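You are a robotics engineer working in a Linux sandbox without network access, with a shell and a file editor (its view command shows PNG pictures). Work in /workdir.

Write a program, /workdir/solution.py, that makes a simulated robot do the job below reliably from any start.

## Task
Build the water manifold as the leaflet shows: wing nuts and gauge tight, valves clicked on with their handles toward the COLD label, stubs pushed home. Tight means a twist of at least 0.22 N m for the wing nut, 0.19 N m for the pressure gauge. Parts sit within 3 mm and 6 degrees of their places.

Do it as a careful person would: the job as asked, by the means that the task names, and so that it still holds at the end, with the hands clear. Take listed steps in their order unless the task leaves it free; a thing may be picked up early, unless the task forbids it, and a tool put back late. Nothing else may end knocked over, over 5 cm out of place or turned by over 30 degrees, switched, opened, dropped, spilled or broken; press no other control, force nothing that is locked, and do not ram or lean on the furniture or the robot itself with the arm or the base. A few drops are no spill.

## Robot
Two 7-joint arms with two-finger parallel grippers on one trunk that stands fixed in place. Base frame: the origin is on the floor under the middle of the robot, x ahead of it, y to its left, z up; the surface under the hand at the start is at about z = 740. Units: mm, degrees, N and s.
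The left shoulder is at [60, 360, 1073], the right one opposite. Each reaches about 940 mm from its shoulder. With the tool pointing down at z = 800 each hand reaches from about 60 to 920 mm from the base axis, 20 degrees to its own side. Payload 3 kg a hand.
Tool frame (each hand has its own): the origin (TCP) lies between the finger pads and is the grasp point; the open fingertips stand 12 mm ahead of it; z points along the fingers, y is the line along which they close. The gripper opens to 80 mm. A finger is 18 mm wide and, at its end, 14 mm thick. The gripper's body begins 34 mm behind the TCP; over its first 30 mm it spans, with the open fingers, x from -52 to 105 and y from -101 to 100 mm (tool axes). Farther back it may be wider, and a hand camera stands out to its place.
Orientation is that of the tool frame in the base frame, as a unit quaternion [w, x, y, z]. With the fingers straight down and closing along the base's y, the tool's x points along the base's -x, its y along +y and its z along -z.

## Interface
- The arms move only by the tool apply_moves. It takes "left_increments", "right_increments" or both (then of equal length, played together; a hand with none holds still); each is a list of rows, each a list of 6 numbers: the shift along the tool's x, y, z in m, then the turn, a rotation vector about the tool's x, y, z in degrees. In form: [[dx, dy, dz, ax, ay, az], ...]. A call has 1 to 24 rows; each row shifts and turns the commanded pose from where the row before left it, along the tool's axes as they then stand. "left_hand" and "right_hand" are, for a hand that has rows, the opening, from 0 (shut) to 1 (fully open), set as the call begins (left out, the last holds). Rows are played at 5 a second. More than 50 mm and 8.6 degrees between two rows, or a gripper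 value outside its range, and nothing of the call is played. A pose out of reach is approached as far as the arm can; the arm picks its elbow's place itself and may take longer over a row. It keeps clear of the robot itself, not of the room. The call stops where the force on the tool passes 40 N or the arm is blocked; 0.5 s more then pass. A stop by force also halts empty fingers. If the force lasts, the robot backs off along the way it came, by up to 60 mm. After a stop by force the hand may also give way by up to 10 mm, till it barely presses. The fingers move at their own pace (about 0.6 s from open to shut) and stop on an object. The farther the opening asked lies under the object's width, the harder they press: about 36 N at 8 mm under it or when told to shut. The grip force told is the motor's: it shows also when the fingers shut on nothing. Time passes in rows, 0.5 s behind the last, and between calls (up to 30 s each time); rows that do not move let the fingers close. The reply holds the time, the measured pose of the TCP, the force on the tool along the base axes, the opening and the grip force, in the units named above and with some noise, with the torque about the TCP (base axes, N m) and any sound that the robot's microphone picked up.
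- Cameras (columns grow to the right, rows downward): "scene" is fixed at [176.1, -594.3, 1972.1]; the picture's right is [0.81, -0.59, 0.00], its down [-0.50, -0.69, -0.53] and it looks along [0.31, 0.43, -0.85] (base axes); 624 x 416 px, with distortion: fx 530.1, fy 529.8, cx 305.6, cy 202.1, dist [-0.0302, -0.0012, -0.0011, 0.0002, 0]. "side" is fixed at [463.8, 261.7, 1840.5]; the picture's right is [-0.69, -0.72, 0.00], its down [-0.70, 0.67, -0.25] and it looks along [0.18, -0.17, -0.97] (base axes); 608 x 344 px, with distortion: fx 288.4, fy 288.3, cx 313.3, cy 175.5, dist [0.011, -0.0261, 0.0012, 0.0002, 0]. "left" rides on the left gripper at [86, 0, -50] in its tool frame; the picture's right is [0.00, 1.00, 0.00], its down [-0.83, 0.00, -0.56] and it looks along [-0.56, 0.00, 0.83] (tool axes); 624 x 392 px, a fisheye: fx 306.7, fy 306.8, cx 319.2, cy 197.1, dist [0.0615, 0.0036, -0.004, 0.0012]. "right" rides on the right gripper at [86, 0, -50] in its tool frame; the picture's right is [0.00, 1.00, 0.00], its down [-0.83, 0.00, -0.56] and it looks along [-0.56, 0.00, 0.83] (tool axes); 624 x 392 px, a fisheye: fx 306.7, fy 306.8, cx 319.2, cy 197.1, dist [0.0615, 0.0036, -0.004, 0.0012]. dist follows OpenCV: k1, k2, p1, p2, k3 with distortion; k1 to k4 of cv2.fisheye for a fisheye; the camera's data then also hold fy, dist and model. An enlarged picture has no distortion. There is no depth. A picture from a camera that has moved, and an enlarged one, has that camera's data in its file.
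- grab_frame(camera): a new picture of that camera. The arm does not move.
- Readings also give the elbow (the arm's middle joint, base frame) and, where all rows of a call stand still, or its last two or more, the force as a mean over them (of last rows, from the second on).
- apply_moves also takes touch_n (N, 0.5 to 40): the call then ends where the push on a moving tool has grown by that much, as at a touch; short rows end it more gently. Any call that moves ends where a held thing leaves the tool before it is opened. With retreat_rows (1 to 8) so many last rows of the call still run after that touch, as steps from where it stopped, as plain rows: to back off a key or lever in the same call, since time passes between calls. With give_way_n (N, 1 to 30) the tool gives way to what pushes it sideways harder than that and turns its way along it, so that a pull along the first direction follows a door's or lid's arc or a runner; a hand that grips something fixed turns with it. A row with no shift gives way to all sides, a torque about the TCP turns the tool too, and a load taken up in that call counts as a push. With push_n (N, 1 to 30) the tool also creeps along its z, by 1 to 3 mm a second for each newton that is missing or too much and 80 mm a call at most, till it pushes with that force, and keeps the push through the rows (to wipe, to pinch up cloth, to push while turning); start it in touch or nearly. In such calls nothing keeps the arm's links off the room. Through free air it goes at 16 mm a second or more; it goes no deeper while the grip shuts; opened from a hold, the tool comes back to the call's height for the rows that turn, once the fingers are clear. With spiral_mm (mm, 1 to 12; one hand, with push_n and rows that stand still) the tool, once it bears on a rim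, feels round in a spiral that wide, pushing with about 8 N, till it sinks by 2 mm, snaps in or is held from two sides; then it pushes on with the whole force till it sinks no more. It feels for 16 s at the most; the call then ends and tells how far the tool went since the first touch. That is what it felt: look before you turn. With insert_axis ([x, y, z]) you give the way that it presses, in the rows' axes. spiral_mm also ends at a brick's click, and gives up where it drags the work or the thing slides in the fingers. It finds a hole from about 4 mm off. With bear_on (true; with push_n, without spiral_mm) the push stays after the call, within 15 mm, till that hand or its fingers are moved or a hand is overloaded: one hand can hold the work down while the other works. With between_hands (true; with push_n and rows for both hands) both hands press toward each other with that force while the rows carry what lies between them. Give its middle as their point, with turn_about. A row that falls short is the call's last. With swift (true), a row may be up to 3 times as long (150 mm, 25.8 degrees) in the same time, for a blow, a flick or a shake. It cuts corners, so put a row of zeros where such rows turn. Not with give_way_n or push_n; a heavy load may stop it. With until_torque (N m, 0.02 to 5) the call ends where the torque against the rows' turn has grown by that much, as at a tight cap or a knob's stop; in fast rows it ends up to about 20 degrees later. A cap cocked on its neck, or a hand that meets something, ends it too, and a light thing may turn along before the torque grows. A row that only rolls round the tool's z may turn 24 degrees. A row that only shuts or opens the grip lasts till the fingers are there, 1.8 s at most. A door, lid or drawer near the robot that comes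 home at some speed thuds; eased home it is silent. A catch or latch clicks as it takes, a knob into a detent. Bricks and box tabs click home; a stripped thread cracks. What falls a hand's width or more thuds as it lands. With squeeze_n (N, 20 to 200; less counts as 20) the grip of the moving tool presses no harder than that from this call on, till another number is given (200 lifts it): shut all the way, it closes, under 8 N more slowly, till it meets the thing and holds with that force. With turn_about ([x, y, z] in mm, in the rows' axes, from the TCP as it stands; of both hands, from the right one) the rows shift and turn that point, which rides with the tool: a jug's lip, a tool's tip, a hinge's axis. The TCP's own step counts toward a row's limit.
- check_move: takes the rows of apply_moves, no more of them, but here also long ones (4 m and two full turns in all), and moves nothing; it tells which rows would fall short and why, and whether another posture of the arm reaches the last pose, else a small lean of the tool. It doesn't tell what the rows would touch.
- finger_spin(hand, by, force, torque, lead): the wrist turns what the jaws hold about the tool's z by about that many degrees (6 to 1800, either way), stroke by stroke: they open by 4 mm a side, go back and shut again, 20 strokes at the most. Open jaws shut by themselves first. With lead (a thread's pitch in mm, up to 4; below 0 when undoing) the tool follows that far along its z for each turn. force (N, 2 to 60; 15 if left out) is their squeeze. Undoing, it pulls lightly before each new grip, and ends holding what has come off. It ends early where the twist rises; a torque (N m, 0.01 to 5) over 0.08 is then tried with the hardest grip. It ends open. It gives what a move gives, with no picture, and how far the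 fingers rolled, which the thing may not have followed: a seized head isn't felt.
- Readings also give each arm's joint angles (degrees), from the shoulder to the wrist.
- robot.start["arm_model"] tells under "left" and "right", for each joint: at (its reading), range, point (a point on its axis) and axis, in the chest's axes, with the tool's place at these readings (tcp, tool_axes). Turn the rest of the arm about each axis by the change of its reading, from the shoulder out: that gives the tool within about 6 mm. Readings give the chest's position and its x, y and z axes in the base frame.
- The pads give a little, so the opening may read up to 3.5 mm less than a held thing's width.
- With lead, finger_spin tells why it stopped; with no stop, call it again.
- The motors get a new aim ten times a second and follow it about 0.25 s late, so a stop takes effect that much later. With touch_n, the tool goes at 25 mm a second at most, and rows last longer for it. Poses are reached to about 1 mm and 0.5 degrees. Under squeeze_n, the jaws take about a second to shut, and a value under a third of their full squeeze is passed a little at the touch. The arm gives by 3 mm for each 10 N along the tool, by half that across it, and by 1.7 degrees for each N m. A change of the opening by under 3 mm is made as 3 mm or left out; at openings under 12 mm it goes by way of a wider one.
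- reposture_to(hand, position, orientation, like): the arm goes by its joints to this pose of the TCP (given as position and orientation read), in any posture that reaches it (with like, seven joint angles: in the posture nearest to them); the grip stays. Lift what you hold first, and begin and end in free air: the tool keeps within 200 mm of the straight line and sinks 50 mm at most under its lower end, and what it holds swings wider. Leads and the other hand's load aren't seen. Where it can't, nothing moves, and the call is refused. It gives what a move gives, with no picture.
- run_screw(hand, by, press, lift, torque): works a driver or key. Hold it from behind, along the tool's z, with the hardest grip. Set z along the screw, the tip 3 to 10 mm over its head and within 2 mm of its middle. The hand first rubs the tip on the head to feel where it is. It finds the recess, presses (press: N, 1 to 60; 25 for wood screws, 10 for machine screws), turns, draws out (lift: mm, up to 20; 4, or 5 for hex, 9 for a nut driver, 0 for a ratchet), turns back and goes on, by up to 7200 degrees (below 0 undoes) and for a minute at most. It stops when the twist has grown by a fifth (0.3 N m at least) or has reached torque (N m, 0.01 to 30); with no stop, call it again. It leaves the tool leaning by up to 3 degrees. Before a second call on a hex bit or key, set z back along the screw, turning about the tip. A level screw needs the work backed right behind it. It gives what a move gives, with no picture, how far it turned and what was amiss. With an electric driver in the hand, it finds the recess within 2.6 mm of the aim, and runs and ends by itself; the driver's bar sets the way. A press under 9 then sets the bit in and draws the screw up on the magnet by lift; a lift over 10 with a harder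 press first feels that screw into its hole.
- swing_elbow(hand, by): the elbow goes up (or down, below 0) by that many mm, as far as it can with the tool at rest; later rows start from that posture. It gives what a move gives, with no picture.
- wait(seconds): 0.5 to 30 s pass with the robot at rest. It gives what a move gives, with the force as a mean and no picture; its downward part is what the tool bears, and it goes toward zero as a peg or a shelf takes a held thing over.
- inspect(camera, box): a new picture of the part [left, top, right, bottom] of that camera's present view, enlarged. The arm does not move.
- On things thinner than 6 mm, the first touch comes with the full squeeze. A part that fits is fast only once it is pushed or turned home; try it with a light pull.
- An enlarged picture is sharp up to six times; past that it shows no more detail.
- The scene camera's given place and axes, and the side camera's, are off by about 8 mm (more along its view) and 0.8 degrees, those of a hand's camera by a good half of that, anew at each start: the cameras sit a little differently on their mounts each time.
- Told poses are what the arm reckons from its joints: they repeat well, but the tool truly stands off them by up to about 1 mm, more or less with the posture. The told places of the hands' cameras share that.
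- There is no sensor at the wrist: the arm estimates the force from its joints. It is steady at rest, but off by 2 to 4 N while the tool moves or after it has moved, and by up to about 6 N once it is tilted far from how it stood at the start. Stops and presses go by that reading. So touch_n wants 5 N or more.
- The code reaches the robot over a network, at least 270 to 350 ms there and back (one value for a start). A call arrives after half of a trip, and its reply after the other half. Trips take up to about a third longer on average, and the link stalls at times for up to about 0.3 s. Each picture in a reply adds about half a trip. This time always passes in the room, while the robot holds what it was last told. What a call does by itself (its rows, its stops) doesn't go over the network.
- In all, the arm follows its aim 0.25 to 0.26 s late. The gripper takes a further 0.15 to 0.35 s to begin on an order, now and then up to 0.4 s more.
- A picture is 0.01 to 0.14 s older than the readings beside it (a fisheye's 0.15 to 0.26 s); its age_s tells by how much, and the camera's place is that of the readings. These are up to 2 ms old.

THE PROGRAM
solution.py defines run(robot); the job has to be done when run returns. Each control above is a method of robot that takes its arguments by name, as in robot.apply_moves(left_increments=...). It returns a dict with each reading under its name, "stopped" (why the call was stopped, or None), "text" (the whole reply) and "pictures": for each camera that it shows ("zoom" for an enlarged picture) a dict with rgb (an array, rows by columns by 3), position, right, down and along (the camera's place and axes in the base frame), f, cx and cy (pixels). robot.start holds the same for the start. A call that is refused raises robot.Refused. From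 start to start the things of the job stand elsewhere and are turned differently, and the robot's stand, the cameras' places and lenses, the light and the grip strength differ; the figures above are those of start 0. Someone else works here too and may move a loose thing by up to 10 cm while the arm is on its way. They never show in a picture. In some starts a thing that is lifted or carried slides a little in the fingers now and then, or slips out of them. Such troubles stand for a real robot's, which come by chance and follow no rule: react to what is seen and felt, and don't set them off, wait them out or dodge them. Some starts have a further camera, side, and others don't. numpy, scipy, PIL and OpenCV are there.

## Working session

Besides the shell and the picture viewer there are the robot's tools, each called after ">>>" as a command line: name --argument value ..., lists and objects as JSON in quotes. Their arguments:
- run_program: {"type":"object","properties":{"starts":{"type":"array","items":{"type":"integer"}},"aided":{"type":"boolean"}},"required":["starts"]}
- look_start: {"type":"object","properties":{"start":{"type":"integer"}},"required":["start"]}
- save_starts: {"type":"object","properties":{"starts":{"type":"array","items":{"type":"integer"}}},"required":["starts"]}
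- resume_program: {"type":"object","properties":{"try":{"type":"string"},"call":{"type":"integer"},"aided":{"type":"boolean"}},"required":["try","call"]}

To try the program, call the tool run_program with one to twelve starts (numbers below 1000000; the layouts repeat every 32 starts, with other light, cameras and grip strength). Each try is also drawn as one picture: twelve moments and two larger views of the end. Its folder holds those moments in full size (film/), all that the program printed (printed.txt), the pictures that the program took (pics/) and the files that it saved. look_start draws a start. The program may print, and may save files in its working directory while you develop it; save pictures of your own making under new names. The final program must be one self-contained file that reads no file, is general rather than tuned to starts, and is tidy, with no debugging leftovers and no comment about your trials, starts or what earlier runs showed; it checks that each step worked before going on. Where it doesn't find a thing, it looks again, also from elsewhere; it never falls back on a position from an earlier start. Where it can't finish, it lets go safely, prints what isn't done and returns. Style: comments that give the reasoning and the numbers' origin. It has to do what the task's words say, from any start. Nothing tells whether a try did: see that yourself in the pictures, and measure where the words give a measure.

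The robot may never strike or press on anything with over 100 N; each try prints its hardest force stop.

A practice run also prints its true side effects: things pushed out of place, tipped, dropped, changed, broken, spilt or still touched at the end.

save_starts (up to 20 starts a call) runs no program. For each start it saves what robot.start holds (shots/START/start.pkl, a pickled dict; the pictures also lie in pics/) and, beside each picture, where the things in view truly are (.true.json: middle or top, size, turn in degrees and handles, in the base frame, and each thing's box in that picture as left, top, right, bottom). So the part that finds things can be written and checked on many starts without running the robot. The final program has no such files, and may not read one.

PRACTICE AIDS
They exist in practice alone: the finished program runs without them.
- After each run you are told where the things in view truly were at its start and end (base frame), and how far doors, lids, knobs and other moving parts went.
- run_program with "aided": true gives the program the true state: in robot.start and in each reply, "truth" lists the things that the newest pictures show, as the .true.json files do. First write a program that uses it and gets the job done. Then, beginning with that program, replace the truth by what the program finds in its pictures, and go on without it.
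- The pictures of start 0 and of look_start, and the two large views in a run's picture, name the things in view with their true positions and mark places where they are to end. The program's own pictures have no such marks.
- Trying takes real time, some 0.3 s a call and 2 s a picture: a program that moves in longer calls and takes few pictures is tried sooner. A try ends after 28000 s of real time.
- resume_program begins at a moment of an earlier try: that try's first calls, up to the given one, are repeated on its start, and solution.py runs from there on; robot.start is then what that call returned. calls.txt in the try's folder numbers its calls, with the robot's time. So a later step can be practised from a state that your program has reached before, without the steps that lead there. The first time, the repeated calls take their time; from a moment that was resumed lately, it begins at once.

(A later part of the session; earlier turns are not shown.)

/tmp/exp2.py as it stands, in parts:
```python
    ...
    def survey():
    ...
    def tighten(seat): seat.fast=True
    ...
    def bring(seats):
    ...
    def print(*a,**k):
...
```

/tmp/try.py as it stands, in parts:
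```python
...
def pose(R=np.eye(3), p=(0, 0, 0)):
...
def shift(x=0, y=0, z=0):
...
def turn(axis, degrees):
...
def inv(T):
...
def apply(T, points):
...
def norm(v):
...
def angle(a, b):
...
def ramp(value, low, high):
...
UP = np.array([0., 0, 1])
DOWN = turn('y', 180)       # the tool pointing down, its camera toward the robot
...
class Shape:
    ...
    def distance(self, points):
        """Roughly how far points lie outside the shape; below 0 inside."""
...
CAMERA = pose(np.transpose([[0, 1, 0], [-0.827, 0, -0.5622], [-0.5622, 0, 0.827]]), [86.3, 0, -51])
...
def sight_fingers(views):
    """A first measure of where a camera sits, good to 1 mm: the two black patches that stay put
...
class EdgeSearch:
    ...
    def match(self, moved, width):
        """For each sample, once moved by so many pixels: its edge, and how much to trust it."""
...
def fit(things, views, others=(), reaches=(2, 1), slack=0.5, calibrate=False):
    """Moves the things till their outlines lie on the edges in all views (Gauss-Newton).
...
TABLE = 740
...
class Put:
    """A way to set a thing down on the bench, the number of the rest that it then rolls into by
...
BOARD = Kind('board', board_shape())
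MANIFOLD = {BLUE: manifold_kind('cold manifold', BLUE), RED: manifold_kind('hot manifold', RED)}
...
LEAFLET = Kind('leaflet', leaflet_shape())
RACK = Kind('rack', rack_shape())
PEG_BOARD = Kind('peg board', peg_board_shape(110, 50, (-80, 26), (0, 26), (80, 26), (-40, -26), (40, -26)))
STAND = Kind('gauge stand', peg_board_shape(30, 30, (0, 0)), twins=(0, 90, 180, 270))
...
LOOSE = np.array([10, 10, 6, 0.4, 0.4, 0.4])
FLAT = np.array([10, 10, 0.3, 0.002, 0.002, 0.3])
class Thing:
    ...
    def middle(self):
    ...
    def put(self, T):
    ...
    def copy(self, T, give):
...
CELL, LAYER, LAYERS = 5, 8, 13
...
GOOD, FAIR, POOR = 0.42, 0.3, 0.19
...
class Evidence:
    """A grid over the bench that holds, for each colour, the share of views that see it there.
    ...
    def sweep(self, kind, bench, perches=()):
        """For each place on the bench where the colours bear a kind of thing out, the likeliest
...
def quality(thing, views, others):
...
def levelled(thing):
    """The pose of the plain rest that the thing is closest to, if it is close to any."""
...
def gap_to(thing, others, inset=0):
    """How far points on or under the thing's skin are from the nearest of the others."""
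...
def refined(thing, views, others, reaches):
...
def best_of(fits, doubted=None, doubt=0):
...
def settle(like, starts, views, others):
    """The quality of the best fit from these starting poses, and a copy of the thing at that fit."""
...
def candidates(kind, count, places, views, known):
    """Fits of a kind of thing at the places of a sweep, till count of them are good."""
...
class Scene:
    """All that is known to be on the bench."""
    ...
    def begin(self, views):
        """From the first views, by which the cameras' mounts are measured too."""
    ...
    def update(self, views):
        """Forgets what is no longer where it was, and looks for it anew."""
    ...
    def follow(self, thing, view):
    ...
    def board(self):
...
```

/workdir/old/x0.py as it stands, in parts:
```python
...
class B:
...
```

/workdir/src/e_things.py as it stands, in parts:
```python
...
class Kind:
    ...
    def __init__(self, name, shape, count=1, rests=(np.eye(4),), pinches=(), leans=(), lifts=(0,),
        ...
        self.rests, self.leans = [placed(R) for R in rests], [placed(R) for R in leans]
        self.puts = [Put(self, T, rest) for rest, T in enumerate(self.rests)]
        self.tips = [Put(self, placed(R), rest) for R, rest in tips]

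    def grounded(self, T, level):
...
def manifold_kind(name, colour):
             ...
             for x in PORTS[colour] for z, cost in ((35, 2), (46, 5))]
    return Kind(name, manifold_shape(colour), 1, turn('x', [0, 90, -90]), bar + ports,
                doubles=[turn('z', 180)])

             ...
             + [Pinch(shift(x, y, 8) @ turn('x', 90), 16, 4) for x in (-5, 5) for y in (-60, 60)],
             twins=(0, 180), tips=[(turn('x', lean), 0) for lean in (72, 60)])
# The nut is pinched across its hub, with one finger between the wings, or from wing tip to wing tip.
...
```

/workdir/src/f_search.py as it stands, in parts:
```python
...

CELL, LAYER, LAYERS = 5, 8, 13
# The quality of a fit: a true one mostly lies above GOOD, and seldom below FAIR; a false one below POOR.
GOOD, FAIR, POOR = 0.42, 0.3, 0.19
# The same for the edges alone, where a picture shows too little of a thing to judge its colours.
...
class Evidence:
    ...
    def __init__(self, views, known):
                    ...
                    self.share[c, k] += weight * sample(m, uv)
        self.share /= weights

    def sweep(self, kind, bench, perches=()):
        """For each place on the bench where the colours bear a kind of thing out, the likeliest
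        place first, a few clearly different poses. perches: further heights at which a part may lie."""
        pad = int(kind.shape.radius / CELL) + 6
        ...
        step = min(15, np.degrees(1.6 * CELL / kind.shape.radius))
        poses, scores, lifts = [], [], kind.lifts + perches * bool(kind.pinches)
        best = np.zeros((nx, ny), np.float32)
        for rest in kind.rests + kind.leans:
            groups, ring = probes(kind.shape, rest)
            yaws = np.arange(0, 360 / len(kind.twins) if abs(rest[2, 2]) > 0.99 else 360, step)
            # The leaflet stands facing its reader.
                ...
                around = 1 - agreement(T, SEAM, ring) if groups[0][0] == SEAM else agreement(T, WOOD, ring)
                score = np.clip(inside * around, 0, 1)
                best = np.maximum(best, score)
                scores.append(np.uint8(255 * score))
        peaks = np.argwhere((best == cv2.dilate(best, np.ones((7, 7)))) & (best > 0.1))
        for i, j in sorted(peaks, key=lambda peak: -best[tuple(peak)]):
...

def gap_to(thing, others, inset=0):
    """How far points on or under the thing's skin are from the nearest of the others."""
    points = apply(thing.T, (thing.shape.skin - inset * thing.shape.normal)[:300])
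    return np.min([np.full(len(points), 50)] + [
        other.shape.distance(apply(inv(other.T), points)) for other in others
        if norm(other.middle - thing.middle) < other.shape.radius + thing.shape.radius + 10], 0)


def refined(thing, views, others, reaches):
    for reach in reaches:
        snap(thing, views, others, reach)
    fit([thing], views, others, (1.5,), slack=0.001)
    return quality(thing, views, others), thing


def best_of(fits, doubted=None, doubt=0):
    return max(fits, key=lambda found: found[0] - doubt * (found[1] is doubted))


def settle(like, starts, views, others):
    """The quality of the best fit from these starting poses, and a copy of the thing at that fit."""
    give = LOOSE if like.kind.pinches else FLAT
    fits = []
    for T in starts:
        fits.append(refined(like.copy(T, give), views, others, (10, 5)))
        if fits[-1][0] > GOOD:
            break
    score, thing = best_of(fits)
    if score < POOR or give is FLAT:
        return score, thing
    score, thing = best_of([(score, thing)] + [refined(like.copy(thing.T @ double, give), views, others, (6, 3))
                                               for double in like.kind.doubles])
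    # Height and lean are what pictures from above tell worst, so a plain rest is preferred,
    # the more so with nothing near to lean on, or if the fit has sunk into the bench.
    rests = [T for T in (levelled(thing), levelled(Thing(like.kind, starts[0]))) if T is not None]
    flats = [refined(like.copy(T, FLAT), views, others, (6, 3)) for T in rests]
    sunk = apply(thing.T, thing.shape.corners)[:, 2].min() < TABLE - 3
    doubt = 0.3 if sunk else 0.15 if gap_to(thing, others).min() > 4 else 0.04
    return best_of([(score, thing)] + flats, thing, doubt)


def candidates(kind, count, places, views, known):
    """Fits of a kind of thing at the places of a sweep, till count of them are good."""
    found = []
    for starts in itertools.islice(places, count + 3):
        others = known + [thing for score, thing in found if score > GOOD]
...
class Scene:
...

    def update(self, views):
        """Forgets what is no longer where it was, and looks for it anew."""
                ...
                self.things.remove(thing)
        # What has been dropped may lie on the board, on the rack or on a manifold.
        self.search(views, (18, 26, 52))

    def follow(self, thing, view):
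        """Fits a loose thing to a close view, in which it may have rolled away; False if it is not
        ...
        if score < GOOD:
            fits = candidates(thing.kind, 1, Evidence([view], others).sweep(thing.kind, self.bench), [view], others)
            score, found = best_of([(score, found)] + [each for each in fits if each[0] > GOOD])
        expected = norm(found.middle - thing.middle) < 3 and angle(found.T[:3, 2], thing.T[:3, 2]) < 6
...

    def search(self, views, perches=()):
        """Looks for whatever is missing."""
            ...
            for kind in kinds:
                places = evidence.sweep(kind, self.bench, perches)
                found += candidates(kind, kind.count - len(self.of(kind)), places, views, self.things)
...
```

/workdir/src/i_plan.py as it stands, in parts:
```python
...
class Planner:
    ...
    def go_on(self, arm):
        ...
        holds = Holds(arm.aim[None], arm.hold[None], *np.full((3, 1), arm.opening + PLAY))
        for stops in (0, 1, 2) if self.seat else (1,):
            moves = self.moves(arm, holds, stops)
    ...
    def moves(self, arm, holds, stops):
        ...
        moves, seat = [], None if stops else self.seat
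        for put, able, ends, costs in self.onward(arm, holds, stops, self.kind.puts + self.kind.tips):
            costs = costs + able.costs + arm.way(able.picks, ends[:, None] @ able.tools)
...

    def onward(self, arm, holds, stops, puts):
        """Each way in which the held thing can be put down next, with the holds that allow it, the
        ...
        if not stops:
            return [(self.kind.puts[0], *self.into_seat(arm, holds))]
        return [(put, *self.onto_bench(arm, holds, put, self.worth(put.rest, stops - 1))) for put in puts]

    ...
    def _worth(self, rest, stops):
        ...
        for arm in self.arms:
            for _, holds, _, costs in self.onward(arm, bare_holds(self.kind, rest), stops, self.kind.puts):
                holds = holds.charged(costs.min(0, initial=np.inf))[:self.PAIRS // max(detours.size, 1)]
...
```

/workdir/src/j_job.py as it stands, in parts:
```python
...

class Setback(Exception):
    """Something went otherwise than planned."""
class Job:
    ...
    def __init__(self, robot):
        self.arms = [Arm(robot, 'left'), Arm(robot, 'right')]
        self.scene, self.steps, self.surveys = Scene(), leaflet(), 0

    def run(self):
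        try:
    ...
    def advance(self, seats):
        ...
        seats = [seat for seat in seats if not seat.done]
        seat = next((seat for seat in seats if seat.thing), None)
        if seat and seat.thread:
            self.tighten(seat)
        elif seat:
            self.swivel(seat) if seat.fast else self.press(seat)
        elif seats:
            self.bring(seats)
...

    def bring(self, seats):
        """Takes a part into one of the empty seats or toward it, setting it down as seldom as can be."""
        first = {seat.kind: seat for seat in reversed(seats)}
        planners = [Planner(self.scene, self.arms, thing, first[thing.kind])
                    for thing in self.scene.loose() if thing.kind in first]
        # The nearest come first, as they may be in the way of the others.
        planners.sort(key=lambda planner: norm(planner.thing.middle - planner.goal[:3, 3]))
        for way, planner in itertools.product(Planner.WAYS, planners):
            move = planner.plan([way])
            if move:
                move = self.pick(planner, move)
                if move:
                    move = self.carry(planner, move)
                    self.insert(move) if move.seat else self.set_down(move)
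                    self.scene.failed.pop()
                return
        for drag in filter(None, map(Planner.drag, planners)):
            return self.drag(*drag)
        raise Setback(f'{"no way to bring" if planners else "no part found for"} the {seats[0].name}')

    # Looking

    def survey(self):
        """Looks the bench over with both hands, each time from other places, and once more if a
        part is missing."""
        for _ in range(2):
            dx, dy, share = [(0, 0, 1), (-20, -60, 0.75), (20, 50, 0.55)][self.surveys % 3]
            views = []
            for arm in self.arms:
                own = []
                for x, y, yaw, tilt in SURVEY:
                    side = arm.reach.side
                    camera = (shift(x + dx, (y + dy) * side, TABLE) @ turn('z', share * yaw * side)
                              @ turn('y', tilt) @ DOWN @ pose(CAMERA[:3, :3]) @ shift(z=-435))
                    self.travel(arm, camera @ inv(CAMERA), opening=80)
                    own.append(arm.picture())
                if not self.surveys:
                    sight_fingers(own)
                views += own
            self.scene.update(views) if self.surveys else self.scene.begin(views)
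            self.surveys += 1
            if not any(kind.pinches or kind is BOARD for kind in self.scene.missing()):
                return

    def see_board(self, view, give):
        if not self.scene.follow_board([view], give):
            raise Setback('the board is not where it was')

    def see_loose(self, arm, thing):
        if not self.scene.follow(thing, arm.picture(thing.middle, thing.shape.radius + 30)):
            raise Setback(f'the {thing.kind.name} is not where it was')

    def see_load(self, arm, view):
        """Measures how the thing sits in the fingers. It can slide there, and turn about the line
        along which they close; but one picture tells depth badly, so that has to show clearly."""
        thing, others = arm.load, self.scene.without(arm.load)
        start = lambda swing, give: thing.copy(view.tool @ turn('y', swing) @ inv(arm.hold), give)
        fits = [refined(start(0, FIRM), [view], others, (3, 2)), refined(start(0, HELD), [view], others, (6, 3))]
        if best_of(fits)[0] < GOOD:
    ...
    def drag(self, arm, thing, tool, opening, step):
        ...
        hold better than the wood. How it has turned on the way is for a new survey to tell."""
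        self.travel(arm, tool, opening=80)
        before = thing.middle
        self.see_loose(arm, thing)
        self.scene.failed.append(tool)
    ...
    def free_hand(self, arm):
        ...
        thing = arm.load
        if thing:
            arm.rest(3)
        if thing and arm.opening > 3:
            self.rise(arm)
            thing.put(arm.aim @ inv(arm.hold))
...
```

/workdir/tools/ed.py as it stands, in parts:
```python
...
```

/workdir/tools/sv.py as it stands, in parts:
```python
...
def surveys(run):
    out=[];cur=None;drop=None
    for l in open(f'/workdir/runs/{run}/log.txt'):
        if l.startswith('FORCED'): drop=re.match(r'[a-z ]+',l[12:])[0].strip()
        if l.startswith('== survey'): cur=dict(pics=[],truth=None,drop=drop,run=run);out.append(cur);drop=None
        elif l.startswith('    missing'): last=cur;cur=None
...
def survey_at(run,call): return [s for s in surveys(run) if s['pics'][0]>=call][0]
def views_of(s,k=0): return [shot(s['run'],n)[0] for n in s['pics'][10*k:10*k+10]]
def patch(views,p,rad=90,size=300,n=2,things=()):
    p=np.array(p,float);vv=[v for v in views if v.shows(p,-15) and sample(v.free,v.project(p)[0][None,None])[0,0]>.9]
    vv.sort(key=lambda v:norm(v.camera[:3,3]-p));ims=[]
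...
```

View /workdir/v/a.png

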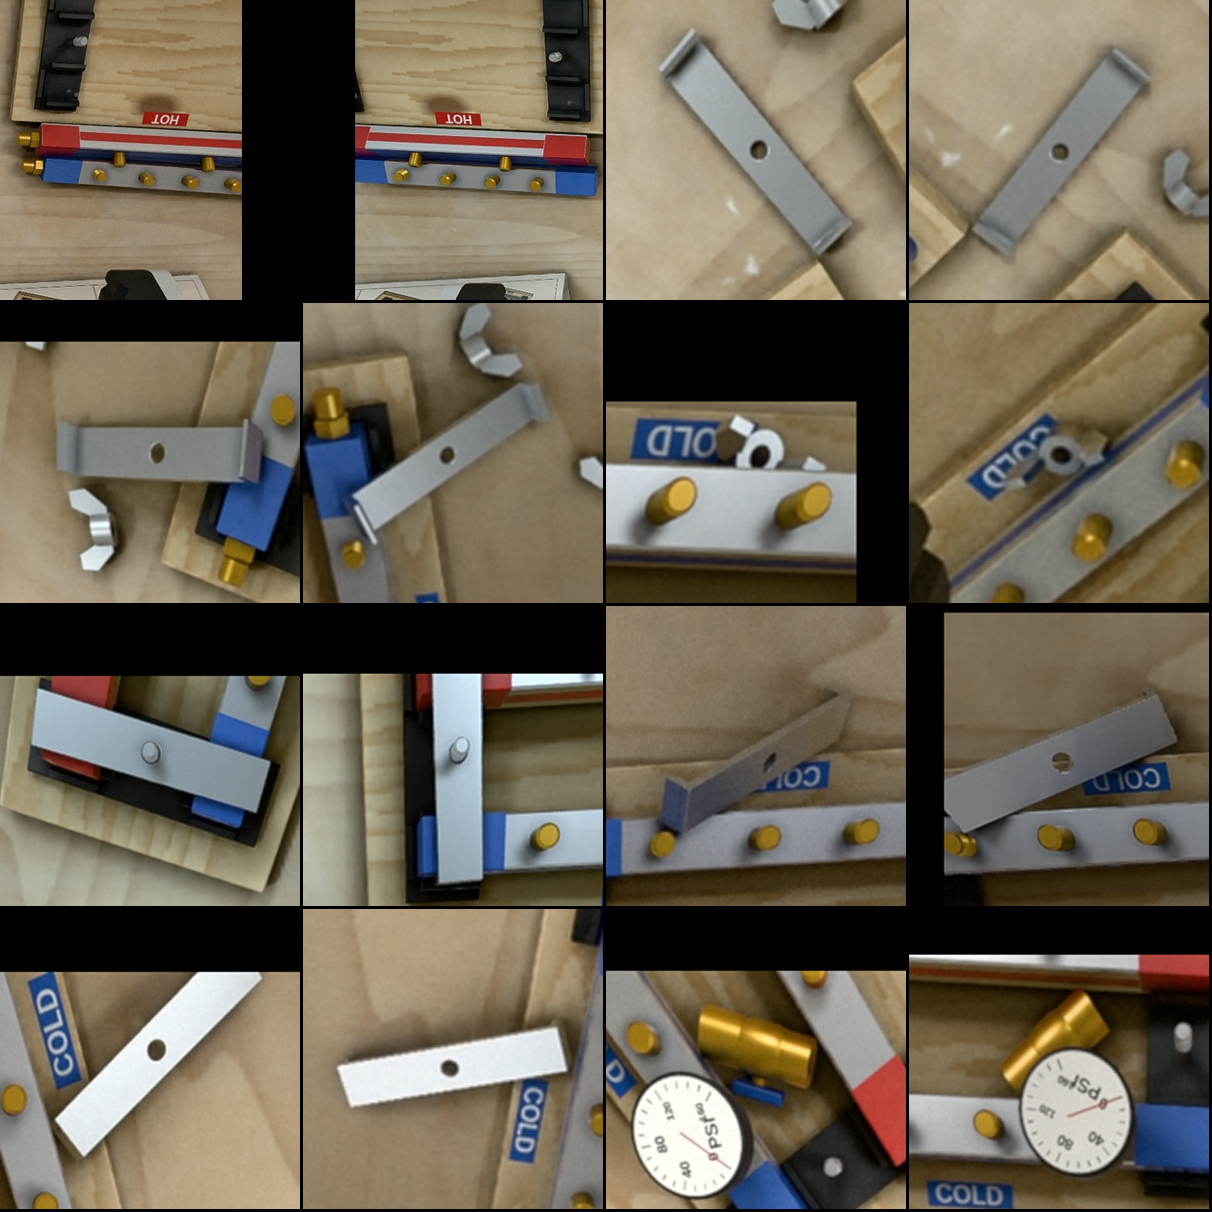

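```bash
cd /workdir; cat > /tmp/su.py <<'E'
# re-run the recorded surveys after forced drops; prints what is new. usage: su.py PREFIX part nparts [kindpattern]
exec(open('/workdir/tools/sv.py').read())
todo=[s for r in sorted(glob.glob('/workdir/runs/'+ARGS[0]+'*')) if os.path.exists(r+'/rec.pkl') for s in surveys(r.split('/')[-1]) if s['drop'] and s['truth'] is not None and re.search(ARGS[3] if len(ARGS)>3 else '',s['drop']+' '+s['run'][-2:]+'@%d'%s['pics'][0])]
for s in todo[int(ARGS[1])::int(ARGS[2])]:
    S=scene_at(s['run'],s['pics'][0]);V=views_of(s);before=[(t.kind,t.middle) for t in S.things];t0=time.time();S.update(V);dt=time.time()-t0;out=[]
    for t in S.things:
        if t.kind.pinches and min([99]+[norm(t.middle-p) for k,p in before if k is t.kind])>5:
            tr=[x for x in s['truth'] if t.kind.name.split()[-1] in x['name'] and 'back' not in x['name']];c=apply(t.T,t.shape.middle-[12,0,0]*np.array(t.kind in MANIFOLD.values()))
            m=min([(round(norm(c-x['centre'])),x['tilt']) for x in tr] or [(-1,-1)])
            out.append('%s %s t%.0f q%.2f'%(t.kind.name,t.middle.round().astype(int).tolist(),angle(t.T[:3,2],UP),quality(t,V,S.without(t)))+(' ok' if m[0]<5 and abs(m[1]-angle(t.T[:3,2],UP))<6 else ' MISS %d t%d'%m))
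    print(s['run'][-2:]+'@%d'%s['pics'][0],s['drop'],'%.0fs'%dt,'|',' ; '.join(out),'| missing',*[k.name for k in S.missing() if k.pinches],flush=True)
    pickle.dump([(t.kind.name,t.T,t in S.loose()) for t in S.things],open('/tmp/sv_%s_%d.pkl'%(s['run'],s['pics'][0]),'wb'))
E
cat > tools/su.sh <<'E'
#!/bin/bash
python3 /tmp/su.py $1 0 2 "$2" > /tmp/su0.txt 2>&1 & python3 /tmp/su.py $1 1 2 "$2" > /tmp/su1.txt 2>&1; wait; sort -V /tmp/su0.txt /tmp/su1.txt | sed 's/| missing$//' | cut -c1-220
E
chmod +x tools/su.sh
python3 - <<'E'
exec(open('tools/ed.py').read())
# plausibility
between(F,"def gap_to(","def refined(",'''def gap_to(thing, others, inset=0):
    """How far points on or under the thing's skin are from the nearest of the others."""
    points = apply(thing.T, (thing.shape.skin - inset * thing.shape.normal)[:300])
    return np.min([np.full(len(points), 50)] + [
        other.shape.distance(apply(inv(other.T), points)) for other in others
        if norm(other.middle - thing.middle) < other.shape.radius + thing.shape.radius + 10], 0)


def plausibility(thing, others):
    """1 for a pose in which the thing is borne up on all sides of its middle and sinks into nothing."""
    points = apply(thing.T, thing.shape.skin[:300])
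    gaps = np.minimum(gap_to(thing, others), points[:, 2] - TABLE)
    sides = (points - thing.middle) @ turn('z', range(0, 360, 45))[:, :3, 0].T > -4
    hover = np.where(sides, gaps[:, None], np.inf).min(0).max()
    # Stubs stand in holes of the rack.
    depth = -np.minimum(gap_to(thing, [other for other in others if other.kind is not RACK]), points[:, 2] - TABLE)
    return 1 - 0.6 * max(ramp(hover, 5, 10), ramp(np.sort(depth)[-3], 2.5, 6))


''')
between(F,"def settle(","def candidates(",'''def settle(like, starts, views, others):
    """The quality of the best fit from these starting poses, and a copy of the thing at that fit."""
    def free_fit(T, reaches):
        if not like.kind.pinches:
            return refined(like.copy(T, FLAT), views, others, reaches)
        score, thing = refined(like.copy(T, LOOSE), views, others, reaches)
        return score, thing

    fits = []
    for T in starts:
        fits.append(free_fit(T, (10, 5)))
        if fits[-1][0] > GOOD:
            break
    score, thing = best_of(fits)
    if score < POOR or not like.kind.pinches:
        return score, thing
    fits += [free_fit(thing.T @ double, (6, 3)) for double in like.kind.doubles]
    score, thing = best_of([(score * plausibility(thing, others), thing) for score, thing in fits])
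    # Height and lean are what pictures from above tell worst, so a plain rest is preferred,
    # the more so with nothing near to lean on.
    rests = [T for T in (levelled(thing), levelled(Thing(like.kind, starts[0]))) if T is not None]
    flats = [refined(like.copy(T, FLAT), views, others, (6, 3)) for T in rests]
    return best_of([(score, thing)] + flats, thing, 0.15 if gap_to(thing, others).min() > 4 else 0.04)


''')
sub(F,"""        self.share /= weights
""","""        self.share /= weights
        self.relief = Relief([thing for thing in known if thing.kind is not LEAFLET])
""")
sub(F,"""        best = np.zeros((nx, ny), np.float32)
""","""        best = np.zeros((nx, ny), np.float32)
        cells = np.stack(np.broadcast_arrays(self.x[:, None], self.y), -1)
        heights = self.relief.height(cells, int(kind.shape.radius / 2)) - TABLE
""")
sub(F,"score = np.clip(inside * around, 0, 1)","score = np.clip(inside * around, 0, 1) * (lift in kind.lifts or heights > lift - 4)")
sub(F,"perches: further heights at which a part may lie.","perches: further heights at which a part may lie,\n        where there is something to bear it.")
sub(E,"twins=(0, 180), tips=[(turn('x', lean), 0) for lean in (72, 60)])","""[*turn('x', [15, 32, 48, 165, 148])], twins=(0, 180), doubles=[shift(z=27) @ turn('y', 180)],
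             tips=[(turn('x', lean), 0) for lean in (72, 60)])""")
sub(E,"turn('x', [0, 90, -90]), bar + ports,\n                doubles","turn('x', [0, 90, -90]), bar + ports, turn('x', [45, -45]),\n                doubles")
E
time tools/su.sh 036 'strap|manif|nut'
```

```text
44@63 hot manifold 40s | hot manifold [770, -3, 764] t52 q0.55 MISS 12 t53 ; cold manifold [801, 4, 761] t0 q0.48 MISS 12 t0 
45@62 cold manifold 35s | cold manifold [640, 16, 784] t97 q0.39 MISS 19 t83 
45@321 strap 16s | strap [493, -293, 748] t0 q0.71 ok 
45@356 strap 20s | strap [524, -219, 749] t0 q0.73 ok 
45@422 wing nut 18s | wing nut [397, -284, 749] t90 q0.55 MISS 178 t90 
45@464 wing nut 15s | wing nut [600, -245, 751] t0 q0.46 ok 
45@529 wing nut 18s | wing nut [497, -302, 751] t0 q0.46 MISS 116 t0 
48@55 cold manifold 19s |  
48@102 strap 18s | strap [504, -243, 748] t180 q0.60 ok 
48@137 strap 19s | wing nut [467, -185, 749] t90 q0.55 MISS -1 t-1 ; strap [496, -135, 777] t153 q0.50 ok 
48@205 wing nut 20s | wing nut [437, -123, 751] t0 q0.42 ok 
48@239 wing nut 24s | wing nut [526, -11, 766] t85 q0.24 MISS 14 t0 
48@273 wing nut 18s |  | missing wing nut
49@38 cold manifold 30s | cold manifold [645, -19, 782] t8 q0.53 MISS 13 t8 
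49@105 strap 18s | strap [502, -223, 749] t0 q0.69 ok 
49@139 strap 19s | strap [543, -116, 789] t2 q0.72 ok 
51@63 hot manifold 46s | hot manifold [771, -23, 762] t0 q0.47 MISS 12 t0 ; cold manifold [800, 17, 762] t0 q0.50 MISS 11 t0 
51@126 strap 21s | strap [576, -32, 779] t51 q0.24 ok 
51@169 strap 22s | strap [573, 71, 776] t27 q0.66 ok ; strap [571, -4, 777] t138 q0.25 MISS 28 t46 
53@39 cold manifold 32s | cold manifold [759, -76, 762] t0 q0.46 MISS 12 t0 
53@108 strap 28s | strap [424, -176, 770] t32 q0.27 MISS 22 t29 
53@141 strap 24s | strap [432, -156, 777] t30 q0.65 ok 
54@58 hot manifold 40s | hot manifold [803, -41, 757] t90 q0.39 MISS 12 t90 
54@144 strap 21s | strap [481, 124, 759] t9 q0.65 ok 
54@178 strap 29s | strap [480, 125, 759] t8 q0.62 ok ; strap [590, -45, 776] t28 q0.48 ok 
54@321 wing nut 17s | strap [481, 124, 759] t9 q0.57 MISS -1 t-1 ; wing nut [547, -92, 749] t90 q0.36 ok 
54@355 wing nut 16s | strap [481, 124, 759] t9 q0.64 MISS -1 t-1 ; wing nut [579, -134, 749] t90 q0.49 MISS 53 t90 
54@398 wing nut 32s | strap [481, 124, 759] t9 q0.66 MISS -1 t-1 ; wing nut [476, -35, 751] t0 q0.27 MISS 92 t90 
55@39 cold manifold 30s | cold manifold [554, -96, 784] t99 q0.56 MISS 13 t100 
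55@538 strap 25s | strap [551, -232, 758] t9 q0.66 ok 
55@572 strap 20s | strap [550, -232, 758] t9 q0.70 ok ; strap [595, -420, 749] t0 q0.61 ok 
55@675 wing nut 16s | wing nut [806, -236, 749] t90 q0.45 MISS 183 t90 
55@710 wing nut 18s | wing nut [798, -234, 748] t122 q0.48 MISS 186 t90 
55@754 wing nut 19s | wing nut [955, -394, 749] t90 q0.23 MISS 130 t90 
real	7m11.114s
user	13m9.318s
sys	0m2.189s
```

```bash
cd /workdir; grep -h "FORCED DROP wing" runs/036_start54/log.txt runs/036_start55/log.txt runs/036_start48/log.txt; cat > /tmp/v2.py <<'E'
exec(open('/workdir/tools/sv.py').read())
ims=[]
for r,c,p,rad in [(54,390,(476,-35,751),60),(54,390,(560,-100,751),130),(55,745,(955,-394,749),60),(55,745,(760,-220,749),130),(48,265,(531,2,769),60),(53,99,(433,-157,776),90)]:
    s=survey_at(f'036_start{r}',c);ims+=patch(views_of(s),p,rad)
tile(ims,4)
E
python3 /tmp/v2.py
```

```text
FORCED DROP wing nut 3 [ 457.4 -179.8  831.3]
FORCED DROP wing nut 8 [ 555.8 -162.8  837.6]
FORCED DROP wing nut 5 [463.8 -18.4 835.2]
FORCED DROP wing nut 5 [ 810.9 -256.8  829.4]
FORCED DROP wing nut 3 [ 804.4 -243.7  831.9]
FORCED DROP wing nut 8 [ 736.3 -183.1  847.6]
FORCED DROP wing nut 3 [ 402.1 -107.2  832.1]
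FORCED DROP wing nut 6 [497.7 -40.  844.3]
FORCED DROP wing nut 9 [526.1 -52.6 854. ]
```

View /workdir/v/a.png

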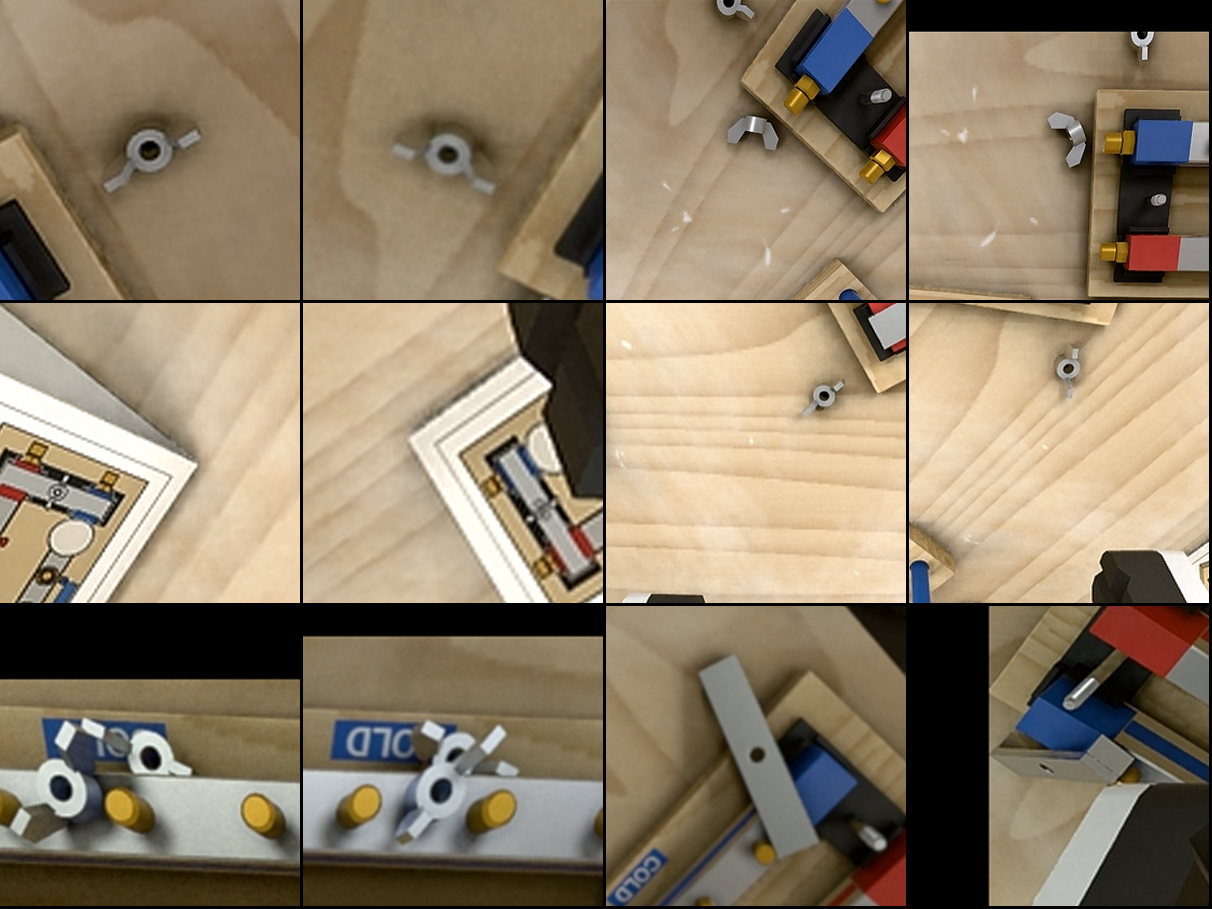

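```bash
cd /workdir; python3 - <<'E'
exec(open('tools/ed.py').read())
between(F,"    def sweep(self","        pad = ",'''    def sweep(self, kind, bench, focus=None):
        """For each place on the bench where the colours bear a kind of thing out, the likeliest
        place first, a few clearly different poses. If the thing has been lost, focus tells about
        where; it may then lie on other things too."""
''')
sub(F,"poses, scores, lifts = [], [], kind.lifts + perches * bool(kind.pinches)","poses, scores, lifts = [], [], kind.lifts + PERCHES * bool(kind.pinches and focus is not None)")
sub(F,"""        peaks = np.argwhere(""","""        if focus is not None:
            best *= 1 + np.exp(-(norm(cells - focus[:2]) / 120) ** 2)
        peaks = np.argwhere(""")
sub(F,"CELL, LAYER, LAYERS = 5, 8, 13\n","CELL, LAYER, LAYERS = 5, 8, 13\nPERCHES = (18, 26, 52)      # the heights of the board, the rack and a seated manifold\n")
sub(F,"def update(self, views):","def update(self, views, focus):")
sub(F,"""        # What has been dropped may lie on the board, on the rack or on a manifold.
        self.search(views, (18, 26, 52))""","""        self.search(views, focus)""")
sub(F,"def search(self, views, perches=()):","def search(self, views, focus=None):")
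sub(F,"evidence.sweep(kind, self.bench, perches)","evidence.sweep(kind, self.bench, focus)")
sub(F,"""            fits = candidates(thing.kind, 1, Evidence([view], others).sweep(thing.kind, self.bench), [view], others)
""","""            places = Evidence([view], others).sweep(thing.kind, self.bench, thing.middle)
            fits = candidates(thing.kind, 1, places, [view], others)
""")
between(F,"    def free_fit(T, reaches):","    # Height and lean",'''    give = LOOSE if like.kind.pinches else FLAT
    fits = []
    for T in starts:
        fits.append(refined(like.copy(T, give), views, others, (10, 5)))
        if fits[-1][0] > GOOD:
            break
    score, thing = best_of(fits)
    if score < POOR or give is FLAT:
        return score, thing
    fits += [refined(like.copy(thing.T @ double, give), views, others, (6, 3)) for double in like.kind.doubles]
    score, thing = best_of([(score * plausibility(thing, others), thing) for score, thing in fits])
''')
between(J,"    def survey(self):","    def see_board(",'''    def survey(self):
        """Looks the bench over with both hands, each time from other places, and once more if a
        part is missing."""
        focus = self.at_hand.middle if self.at_hand else HOME[:3, 3]
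        for _ in range(2):
            dx, dy, share = [(0, 0, 1), (-20, -60, 0.75), (20, 50, 0.55)][self.surveys % 3]
            views = self.look_closely(focus) if self.at_hand else []
            for arm in self.arms:
                side = arm.reach.side
                own = [self.look(arm, viewpoint(x + dx, (y + dy) * side, share * yaw * side, tilt, 435))
                       for x, y, yaw, tilt in SURVEY]
                if not self.surveys:
                    sight_fingers(own)
                views += own
            self.scene.update(views, focus) if self.surveys else self.scene.begin(views)
            self.surveys += 1
            if not any(kind.pinches or kind is BOARD for kind in self.scene.missing()):
                return

    def look(self, arm, tool):
        self.travel(arm, tool, opening=80)
        return arm.picture()

    def look_closely(self, point):
        """Pictures of a place from two sides."""
        views, relief = [], Relief(self.scene.things)
        tools = viewpoint(*point[:2], np.arange(0, 360, 15) + 5 * self.surveys, 15, 270)
        for _ in range(2):
            costs = np.array([arm.reach.strain(tools, relief) + arm.way(arm.aim, tools) for arm in self.arms])
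            if np.isfinite(costs).any():
                arm, k = np.unravel_index(costs.argmin(), costs.shape)
                views.append(self.look(self.arms[arm], tools[k]))
                tools = tools[angle(tools[:, :3, 0], tools[k, :3, 0]) > 100]
        return views

''')
sub(J,"""class Setback(Exception):""",'''def viewpoint(x, y, yaw, tilt, distance):
    """The tool's pose at which its camera looks at a place on the bench from that far."""
    return (shift(x, y, TABLE) @ turn('z', yaw) @ turn('y', tilt) @ DOWN
            @ pose(CAMERA[:3, :3]) @ shift(z=-distance) @ inv(CAMERA))


class Setback(Exception):''')
sub(J,"""        self.scene, self.steps, self.surveys = Scene(), leaflet(), 0
""","""        self.scene, self.steps, self.surveys = Scene(), leaflet(), 0
        self.at_hand = None     # the thing that is being worked on
""")
sub(J,"""        seat = next((seat for seat in seats if seat.thing), None)
        if seat and seat.thread:
            self.tighten(seat)
        elif seat:
            self.swivel(seat) if seat.fast else self.press(seat)
        elif seats:""","""        seat = next((seat for seat in seats if seat.thing), None)
        if seat:
            self.at_hand = seat.thing
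            (self.tighten if seat.thread else self.swivel if seat.fast else self.press)(seat)
        elif seats:""")
between(J,"    def bring(self, seats):","    # Looking",'''    def bring(self, seats):
        """Takes a part into one of the empty seats or toward it, setting it down as seldom as can be.
        Whatever lies across one of these seats has to go first."""
        first, loose = {seat.kind: seat for seat in reversed(seats)}, self.scene.loose()
        room = np.vstack([apply(self.scene.board.T @ seat.place, seat.kind.shape.skin[:200]) for seat in seats])
        things = ([thing for thing in loose if Relief([thing]).above(room, 2) < 0]
                  or [thing for thing in loose if thing.kind in first])
        planners = [Planner(self.scene, self.arms, thing, first.get(thing.kind)) for thing in things]
        # The nearest come first, as they may be in the way of the others.
        planners.sort(key=lambda planner: norm(planner.thing.middle - planner.goal[:3, 3]))
        for way, planner in itertools.product(Planner.WAYS, planners):
            self.at_hand, move = planner.thing, planner.plan([way])
            if move:
                move = self.pick(planner, move)
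                if move:
                    move = self.carry(planner, move)
                    self.insert(move) if move.seat else self.set_down(move)
                    self.scene.failed.pop()
                return
        for drag in filter(None, map(Planner.drag, planners)):
            return self.drag(*drag)
        raise Setback(f'{"no way to bring" if planners else "no part found for"} the {seats[0].name}')

''')
sub(J,"""        if thing:
            arm.rest(3)
""","""        if thing:
            arm.rest(3)
            thing.put(arm.T @ inv(arm.hold))
""")
sub(J,"""        self.travel(arm, tool, opening=80)
        before = thing.middle
""","""        self.travel(arm, tool, opening=80)
        self.at_hand, before = thing, thing.middle
""")
# tips count in every move; no seat means aside
sub(I,"self.onward(arm, holds, stops, self.kind.puts + self.kind.tips)","self.onward(arm, holds, stops)")
sub(I,"def onward(self, arm, holds, stops, puts):","def onward(self, arm, holds, stops):")
sub(I,"""            return [(self.kind.puts[0], *self.into_seat(arm, holds))]
        return [(put, *self.onto_bench(arm, holds, put, self.worth(put.rest, stops - 1))) for put in puts]""","""            return [(self.kind.puts[0], *self.into_seat(arm, holds))] if self.seat else []
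        return [(put, *self.onto_bench(arm, holds, put, self.worth(put.rest, stops - 1))) for put in self.kind.puts]""")
sub(I,"bare_holds(self.kind, rest), stops, self.kind.puts)","bare_holds(self.kind, rest), stops)")
sub(I,"for stops in (0, 1, 2) if self.seat else (1,):","for stops in range(3):")
sub(E,"""        self.puts = [Put(self, T, rest) for rest, T in enumerate(self.rests)]
        self.tips = [Put(self, placed(R), rest) for R, rest in tips]
""","""        self.puts = ([Put(self, T, rest) for rest, T in enumerate(self.rests)]
                     + [Put(self, placed(R), rest) for R, rest in tips])
        self.tips = self.puts[len(self.rests):]
""")
E
sed -i 's/S.update(V)/S.update(V,s["at"])/' /tmp/su.py
python3 - <<'E'
exec(open('/workdir/tools/ed.py').read())
sub('tools/sv.py',"drop=re.match(r'[a-z ]+',l[12:])[0].strip()","drop=re.match(r'[a-z ]+',l[12:])[0].strip();at=np.array(l[l.index('[')+1:l.index(']')].split(),float)")
sub('tools/sv.py',"drop=drop,run=run)","drop=drop,run=run,at=at)")
sub('tools/sv.py',"cur=None;drop=None\n","cur=None;drop=at=None\n")
sub('tools/sv.py',"def views_of(s,k=0): return [shot(s['run'],n)[0] for n in s['pics'][10*k:10*k+10]]","def views_of(s,k=0):\n    m=len(s['pics']);m=m if m<20 else m//2\n    return [shot(s['run'],n)[0] for n in s['pics'][m*k:m*k+m]]")
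E
sed -i "s/t.shape.middle-\[12,0,0\]\*np.array(t.kind in MANIFOLD.values())/t.shape.middle/" /tmp/su.py
time tools/su.sh 036 'valve|gauge|nut 5|nut 48|strap 5[13]'
```

```text
45@623 gauge 14s |  
45@657 gauge 19s | gauge [773, 106, 767] t180 q0.46 MISS -1 t-1 
45@759 blue valve 17s | blue valve [677, 172, 751] t92 q0.55 ok 
45@834 blue valve 13s |  
48@205 wing nut 21s | wing nut [437, -123, 751] t0 q0.42 ok 
48@239 wing nut 24s | wing nut [526, -11, 766] t85 q0.24 MISS 14 t0 
48@273 wing nut 17s |  | missing wing nut
48@483 gauge 25s | gauge [494, 294, 766] t180 q0.45 MISS -1 t-1 | missing wing nut
48@556 gauge 21s | gauge [431, -276, 765] t90 q0.42 MISS -1 t-1 ; wing nut [531, -2, 776] t168 q0.22 MISS -1 t-1 | missing wing nut
48@653 red valve 20s | red valve [489, 58, 760] t98 q0.53 ok ; wing nut [532, 3, 770] t1 q0.48 ok | missing wing nut
48@725 blue valve 19s | blue valve [441, 210, 768] t0 q0.49 ok | missing wing nut
48@782 blue valve 23s | blue valve [456, 189, 768] t0 q0.49 ok | missing wing nut
49@511 gauge 27s | strap [511, -134, 793] t17 q0.58 MISS -1 t-1 ; gauge [616, 129, 770] t109 q0.22 MISS -1 t-1 
49@558 gauge 27s | gauge [445, -220, 760] t66 q0.52 MISS -1 t-1 ; strap [510, -149, 804] t93 q0.25 MISS -1 t-1 
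49@606 blue valve 28s | blue valve [478, 181, 751] t92 q0.65 ok ; strap [510, -138, 808] t80 q0.37 MISS -1 t-1 
49@677 blue valve 30s | blue valve [525, 43, 769] t92 q0.51 ok ; strap [511, -135, 791] t7 q0.51 MISS -1 t-1 
49@842 red valve 15s | strap [520, -127, 803] t32 q0.54 MISS -1 t-1 ; red valve [624, 181, 769] t0 q0.48 ok 
51@126 strap 22s | strap [576, -32, 779] t51 q0.24 ok 
51@169 strap 23s | strap [573, 71, 776] t27 q0.66 ok ; strap [571, -4, 777] t138 q0.25 MISS 28 t46 
51@319 gauge 20s | gauge [454, 237, 766] t0 q0.58 ok 
51@354 gauge 19s |  
51@411 blue valve 21s | blue valve [796, 376, 751] t92 q0.60 MISS -1 t-1 
51@468 blue valve 19s | blue valve [710, 454, 768] t0 q0.53 ok 
51@569 red valve 16s | red valve [491, 259, 751] t92 q0.62 MISS -1 t-1 
53@108 strap 30s | strap [424, -176, 770] t32 q0.27 MISS 22 t29 
53@141 strap 24s | strap [432, -157, 779] t32 q0.60 ok 
54@321 wing nut 17s | strap [481, 124, 759] t9 q0.57 MISS -1 t-1 ; wing nut [547, -92, 749] t90 q0.36 ok 
54@355 wing nut 16s | strap [481, 124, 759] t9 q0.64 MISS -1 t-1 ; wing nut [579, -134, 749] t90 q0.49 MISS 53 t90 
54@398 wing nut 32s | strap [481, 124, 759] t9 q0.66 MISS -1 t-1 ; wing nut [476, -35, 751] t0 q0.27 MISS 92 t90 
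54@534 gauge 19s | strap [481, 124, 760] t9 q0.58 MISS -1 t-1 ; gauge [407, 286, 767] t0 q0.45 ok | missing wing nut
54@567 gauge 19s | strap [481, 124, 759] t9 q0.63 MISS -1 t-1 ; gauge [460, 192, 768] t0 q0.56 ok | missing wing nut
54@664 red valve 31s | strap [481, 125, 759] t10 q0.54 MISS -1 t-1 ; red valve [451, 292, 769] t0 q0.43 ok | missing wing nut
54@738 blue valve 32s | wing nut [475, -36, 752] t0 q0.28 ok 
55@675 wing nut 15s | wing nut [806, -236, 749] t90 q0.45 MISS 183 t90 
55@710 wing nut 17s | wing nut [798, -234, 748] t122 q0.48 MISS 186 t90 
55@754 wing nut 20s | wing nut [708, -159, 752] t0 q0.42 MISS 285 t90 
55@812 gauge 18s | gauge [609, 100, 766] t180 q0.44 MISS -1 t-1 ; wing nut [1150, -439, 749] t90 q0.30 MISS -1 t-1 
55@856 gauge 20s | gauge [444, -8, 767] t180 q0.45 MISS -1 t-1 ; wing nut [708, -159, 752] t0 q0.44 ok 
real	7m0.094s
user	13m40.599s
sys	0m2.798s
```

```bash
cd /workdir; python3 - <<'E'
exec(open('tools/ed.py').read())
between(F,"    def update(self","    def follow(self",'''    def update(self, views, focus):
        """Looks anew for whatever is not clearly where it was."""
        if self.of(BOARD):
            self.follow_board(views)
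        doubted = []
        for thing in self.loose() + self.of(PEG_BOARD, STAND):
            score, found = settle(thing, [thing.T], views, self.without(thing))
            thing.put(found.T)
            if score < GOOD:
                self.things.remove(thing)
                doubted.append((score, thing))
        self.search(views, focus, doubted)

''')
sub(F,'''def search(self, views, focus=None):
        """Looks for whatever is missing."""''','''def search(self, views, focus=None, doubted=()):
        """Looks for whatever is missing. The doubted fits stand unless better ones turn up."""''')
sub(F,"""            found = []
            for kind in kinds:""","""            found = [(score, thing) for score, thing in doubted if thing.kind in kinds]
            for kind in kinds:""")
sub(F,"itertools.islice(places, count + 3)","itertools.islice(places, count + 5)")
E
cat > /tmp/pp.py <<'E'
# plans for the dropped thing in saved scenes: pp.py 44@63 ...
exec(open('/workdir/tools/sv.py').read())
def scene_job(tag,pre='036'):
    r,c=tag.split('@');run=f'{pre}_start{r}';s=survey_at(run,int(c));J=job_at(run,max(k for k in rec(run)[1] if k<int(c)))
    data=pickle.load(open(f'/tmp/sv_{run}_{c}.pkl','rb'));J.scene.things=[Thing(KINDS[n],T) for n,T,l in data];J.steps=leaflet()
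    for t,(n,T,l) in zip(J.scene.things,data):
        if t.kind.pinches and not l:
            seat=min([x for x in sum(J.steps,[]) if x.kind is t.kind],key=lambda x:norm(apply(J.scene.board.T,x.place[:3,3])-t.T[:3,3]));seat.thing=t;seat.fast=True;J.scene.board.riders.append(t)
    for a in J.arms: a.load=None;a.aim=a.park
    t=min([t for t in J.scene.loose() if t.kind.name==s['drop']],key=lambda t:norm(t.middle-s['at']))
    return J,t
def chain(J,t):
    seat=[x for x in sum(J.steps,[]) if x.kind is t.kind and not x.thing][0];out=[]
    for k in range(5):
        t0=time.time();P=Planner(J.scene,J.arms,t,seat);m=P.plan()
        if not m:
            d=P.drag();out.append('drag' if d else 'NONE holds %d'%len(holds_on(t,P.around)))
            if not d and hasattr(P,'clear'):
                m=P.clear()
                if m: out[-1]='LIFT %s lean %.0f o%.0f'%(m.arm.name,lean_of(m.pick),m.opening)
            break
        out.append('%s %d/%d w%d%s %.0fs'%(m.arm.name[0],round(lean_of(m.pick)),round(lean_of(m.end@m.hold)),m.width,'' if m.seat else '*',time.time()-t0))
        if m.seat: break
        t.put(m.end@m.roll)
    return out
if __name__!='lib':
  for tag in ARGS:
    J,t=scene_job(tag);print(tag,t.kind.name,t.middle.round(),round(angle(t.T[:3,2],UP)),*chain(J,t),sep=' | ',flush=True)
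E
python3 /tmp/pp.py 44@63 45@62 48@102 48@137 49@38 49@677 48@653 & python3 /tmp/pp.py 51@126 53@141 54@58 54@144 54@178 55@39 55@538 49@511; wait
```

```text
44@63 | hot manifold | [770.  -3. 764.] | 52 | NONE holds 0
51@126 | strap | [576. -32. 779.] | 51 | NONE holds 0
53@141 | strap | [ 618. -251.  749.] | 0 | r 10/10 w24 0s
45@62 | cold manifold | [640.  16. 784.] | 97 | r 25/15 w12* 1s | r 50/40 w12* 0s | r 0/0 w28 0s
54@58 | hot manifold | [803. -41. 757.] | 90 | r 35/35 w12* 1s | r 5/5 w28* 1s | r 5/5 w28* 1s | r 5/5 w28* 1s | r 5/5 w28* 1s
54@144 | strap | [481. 124. 759.] | 9 | r 19/10 w24 0s
54@178 | strap | [590. -45. 776.] | 28 | r 13/35 w24* 0s | l 0/1 w24 0s
55@39 | cold manifold | [554. -96. 784.] | 99 | r 15/5 w12* 1s | r 50/40 w12* 0s | r 0/0 w28 0s
55@538 | strap | [ 551. -232.  758.] | 9 | r 14/5 w24 0s
49@511 | gauge | [616. 129. 770.] | 109 | l 24/19 w50* 1s | r 56/10 w50 0s
48@102 | strap | [ 504. -243.  748.] | 180 | NONE holds 124
48@137 | strap | [ 496. -135.  777.] | 153 | r 29/53 w24* 0s | l 5/5 w24 0s
49@38 | cold manifold | [645. -19. 782.] | 8 | l 8/0 w28 0s
49@677 | blue valve | [478. 181. 751.] | 92 | l 23/23 w56* 3s | l 47/45 w24* 1s | l 15/15 w24 0s
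48@653 | red valve | [489.  58. 760.] | 98 | l 55/45 w24* 3s | r 0/0 w24 0s
```

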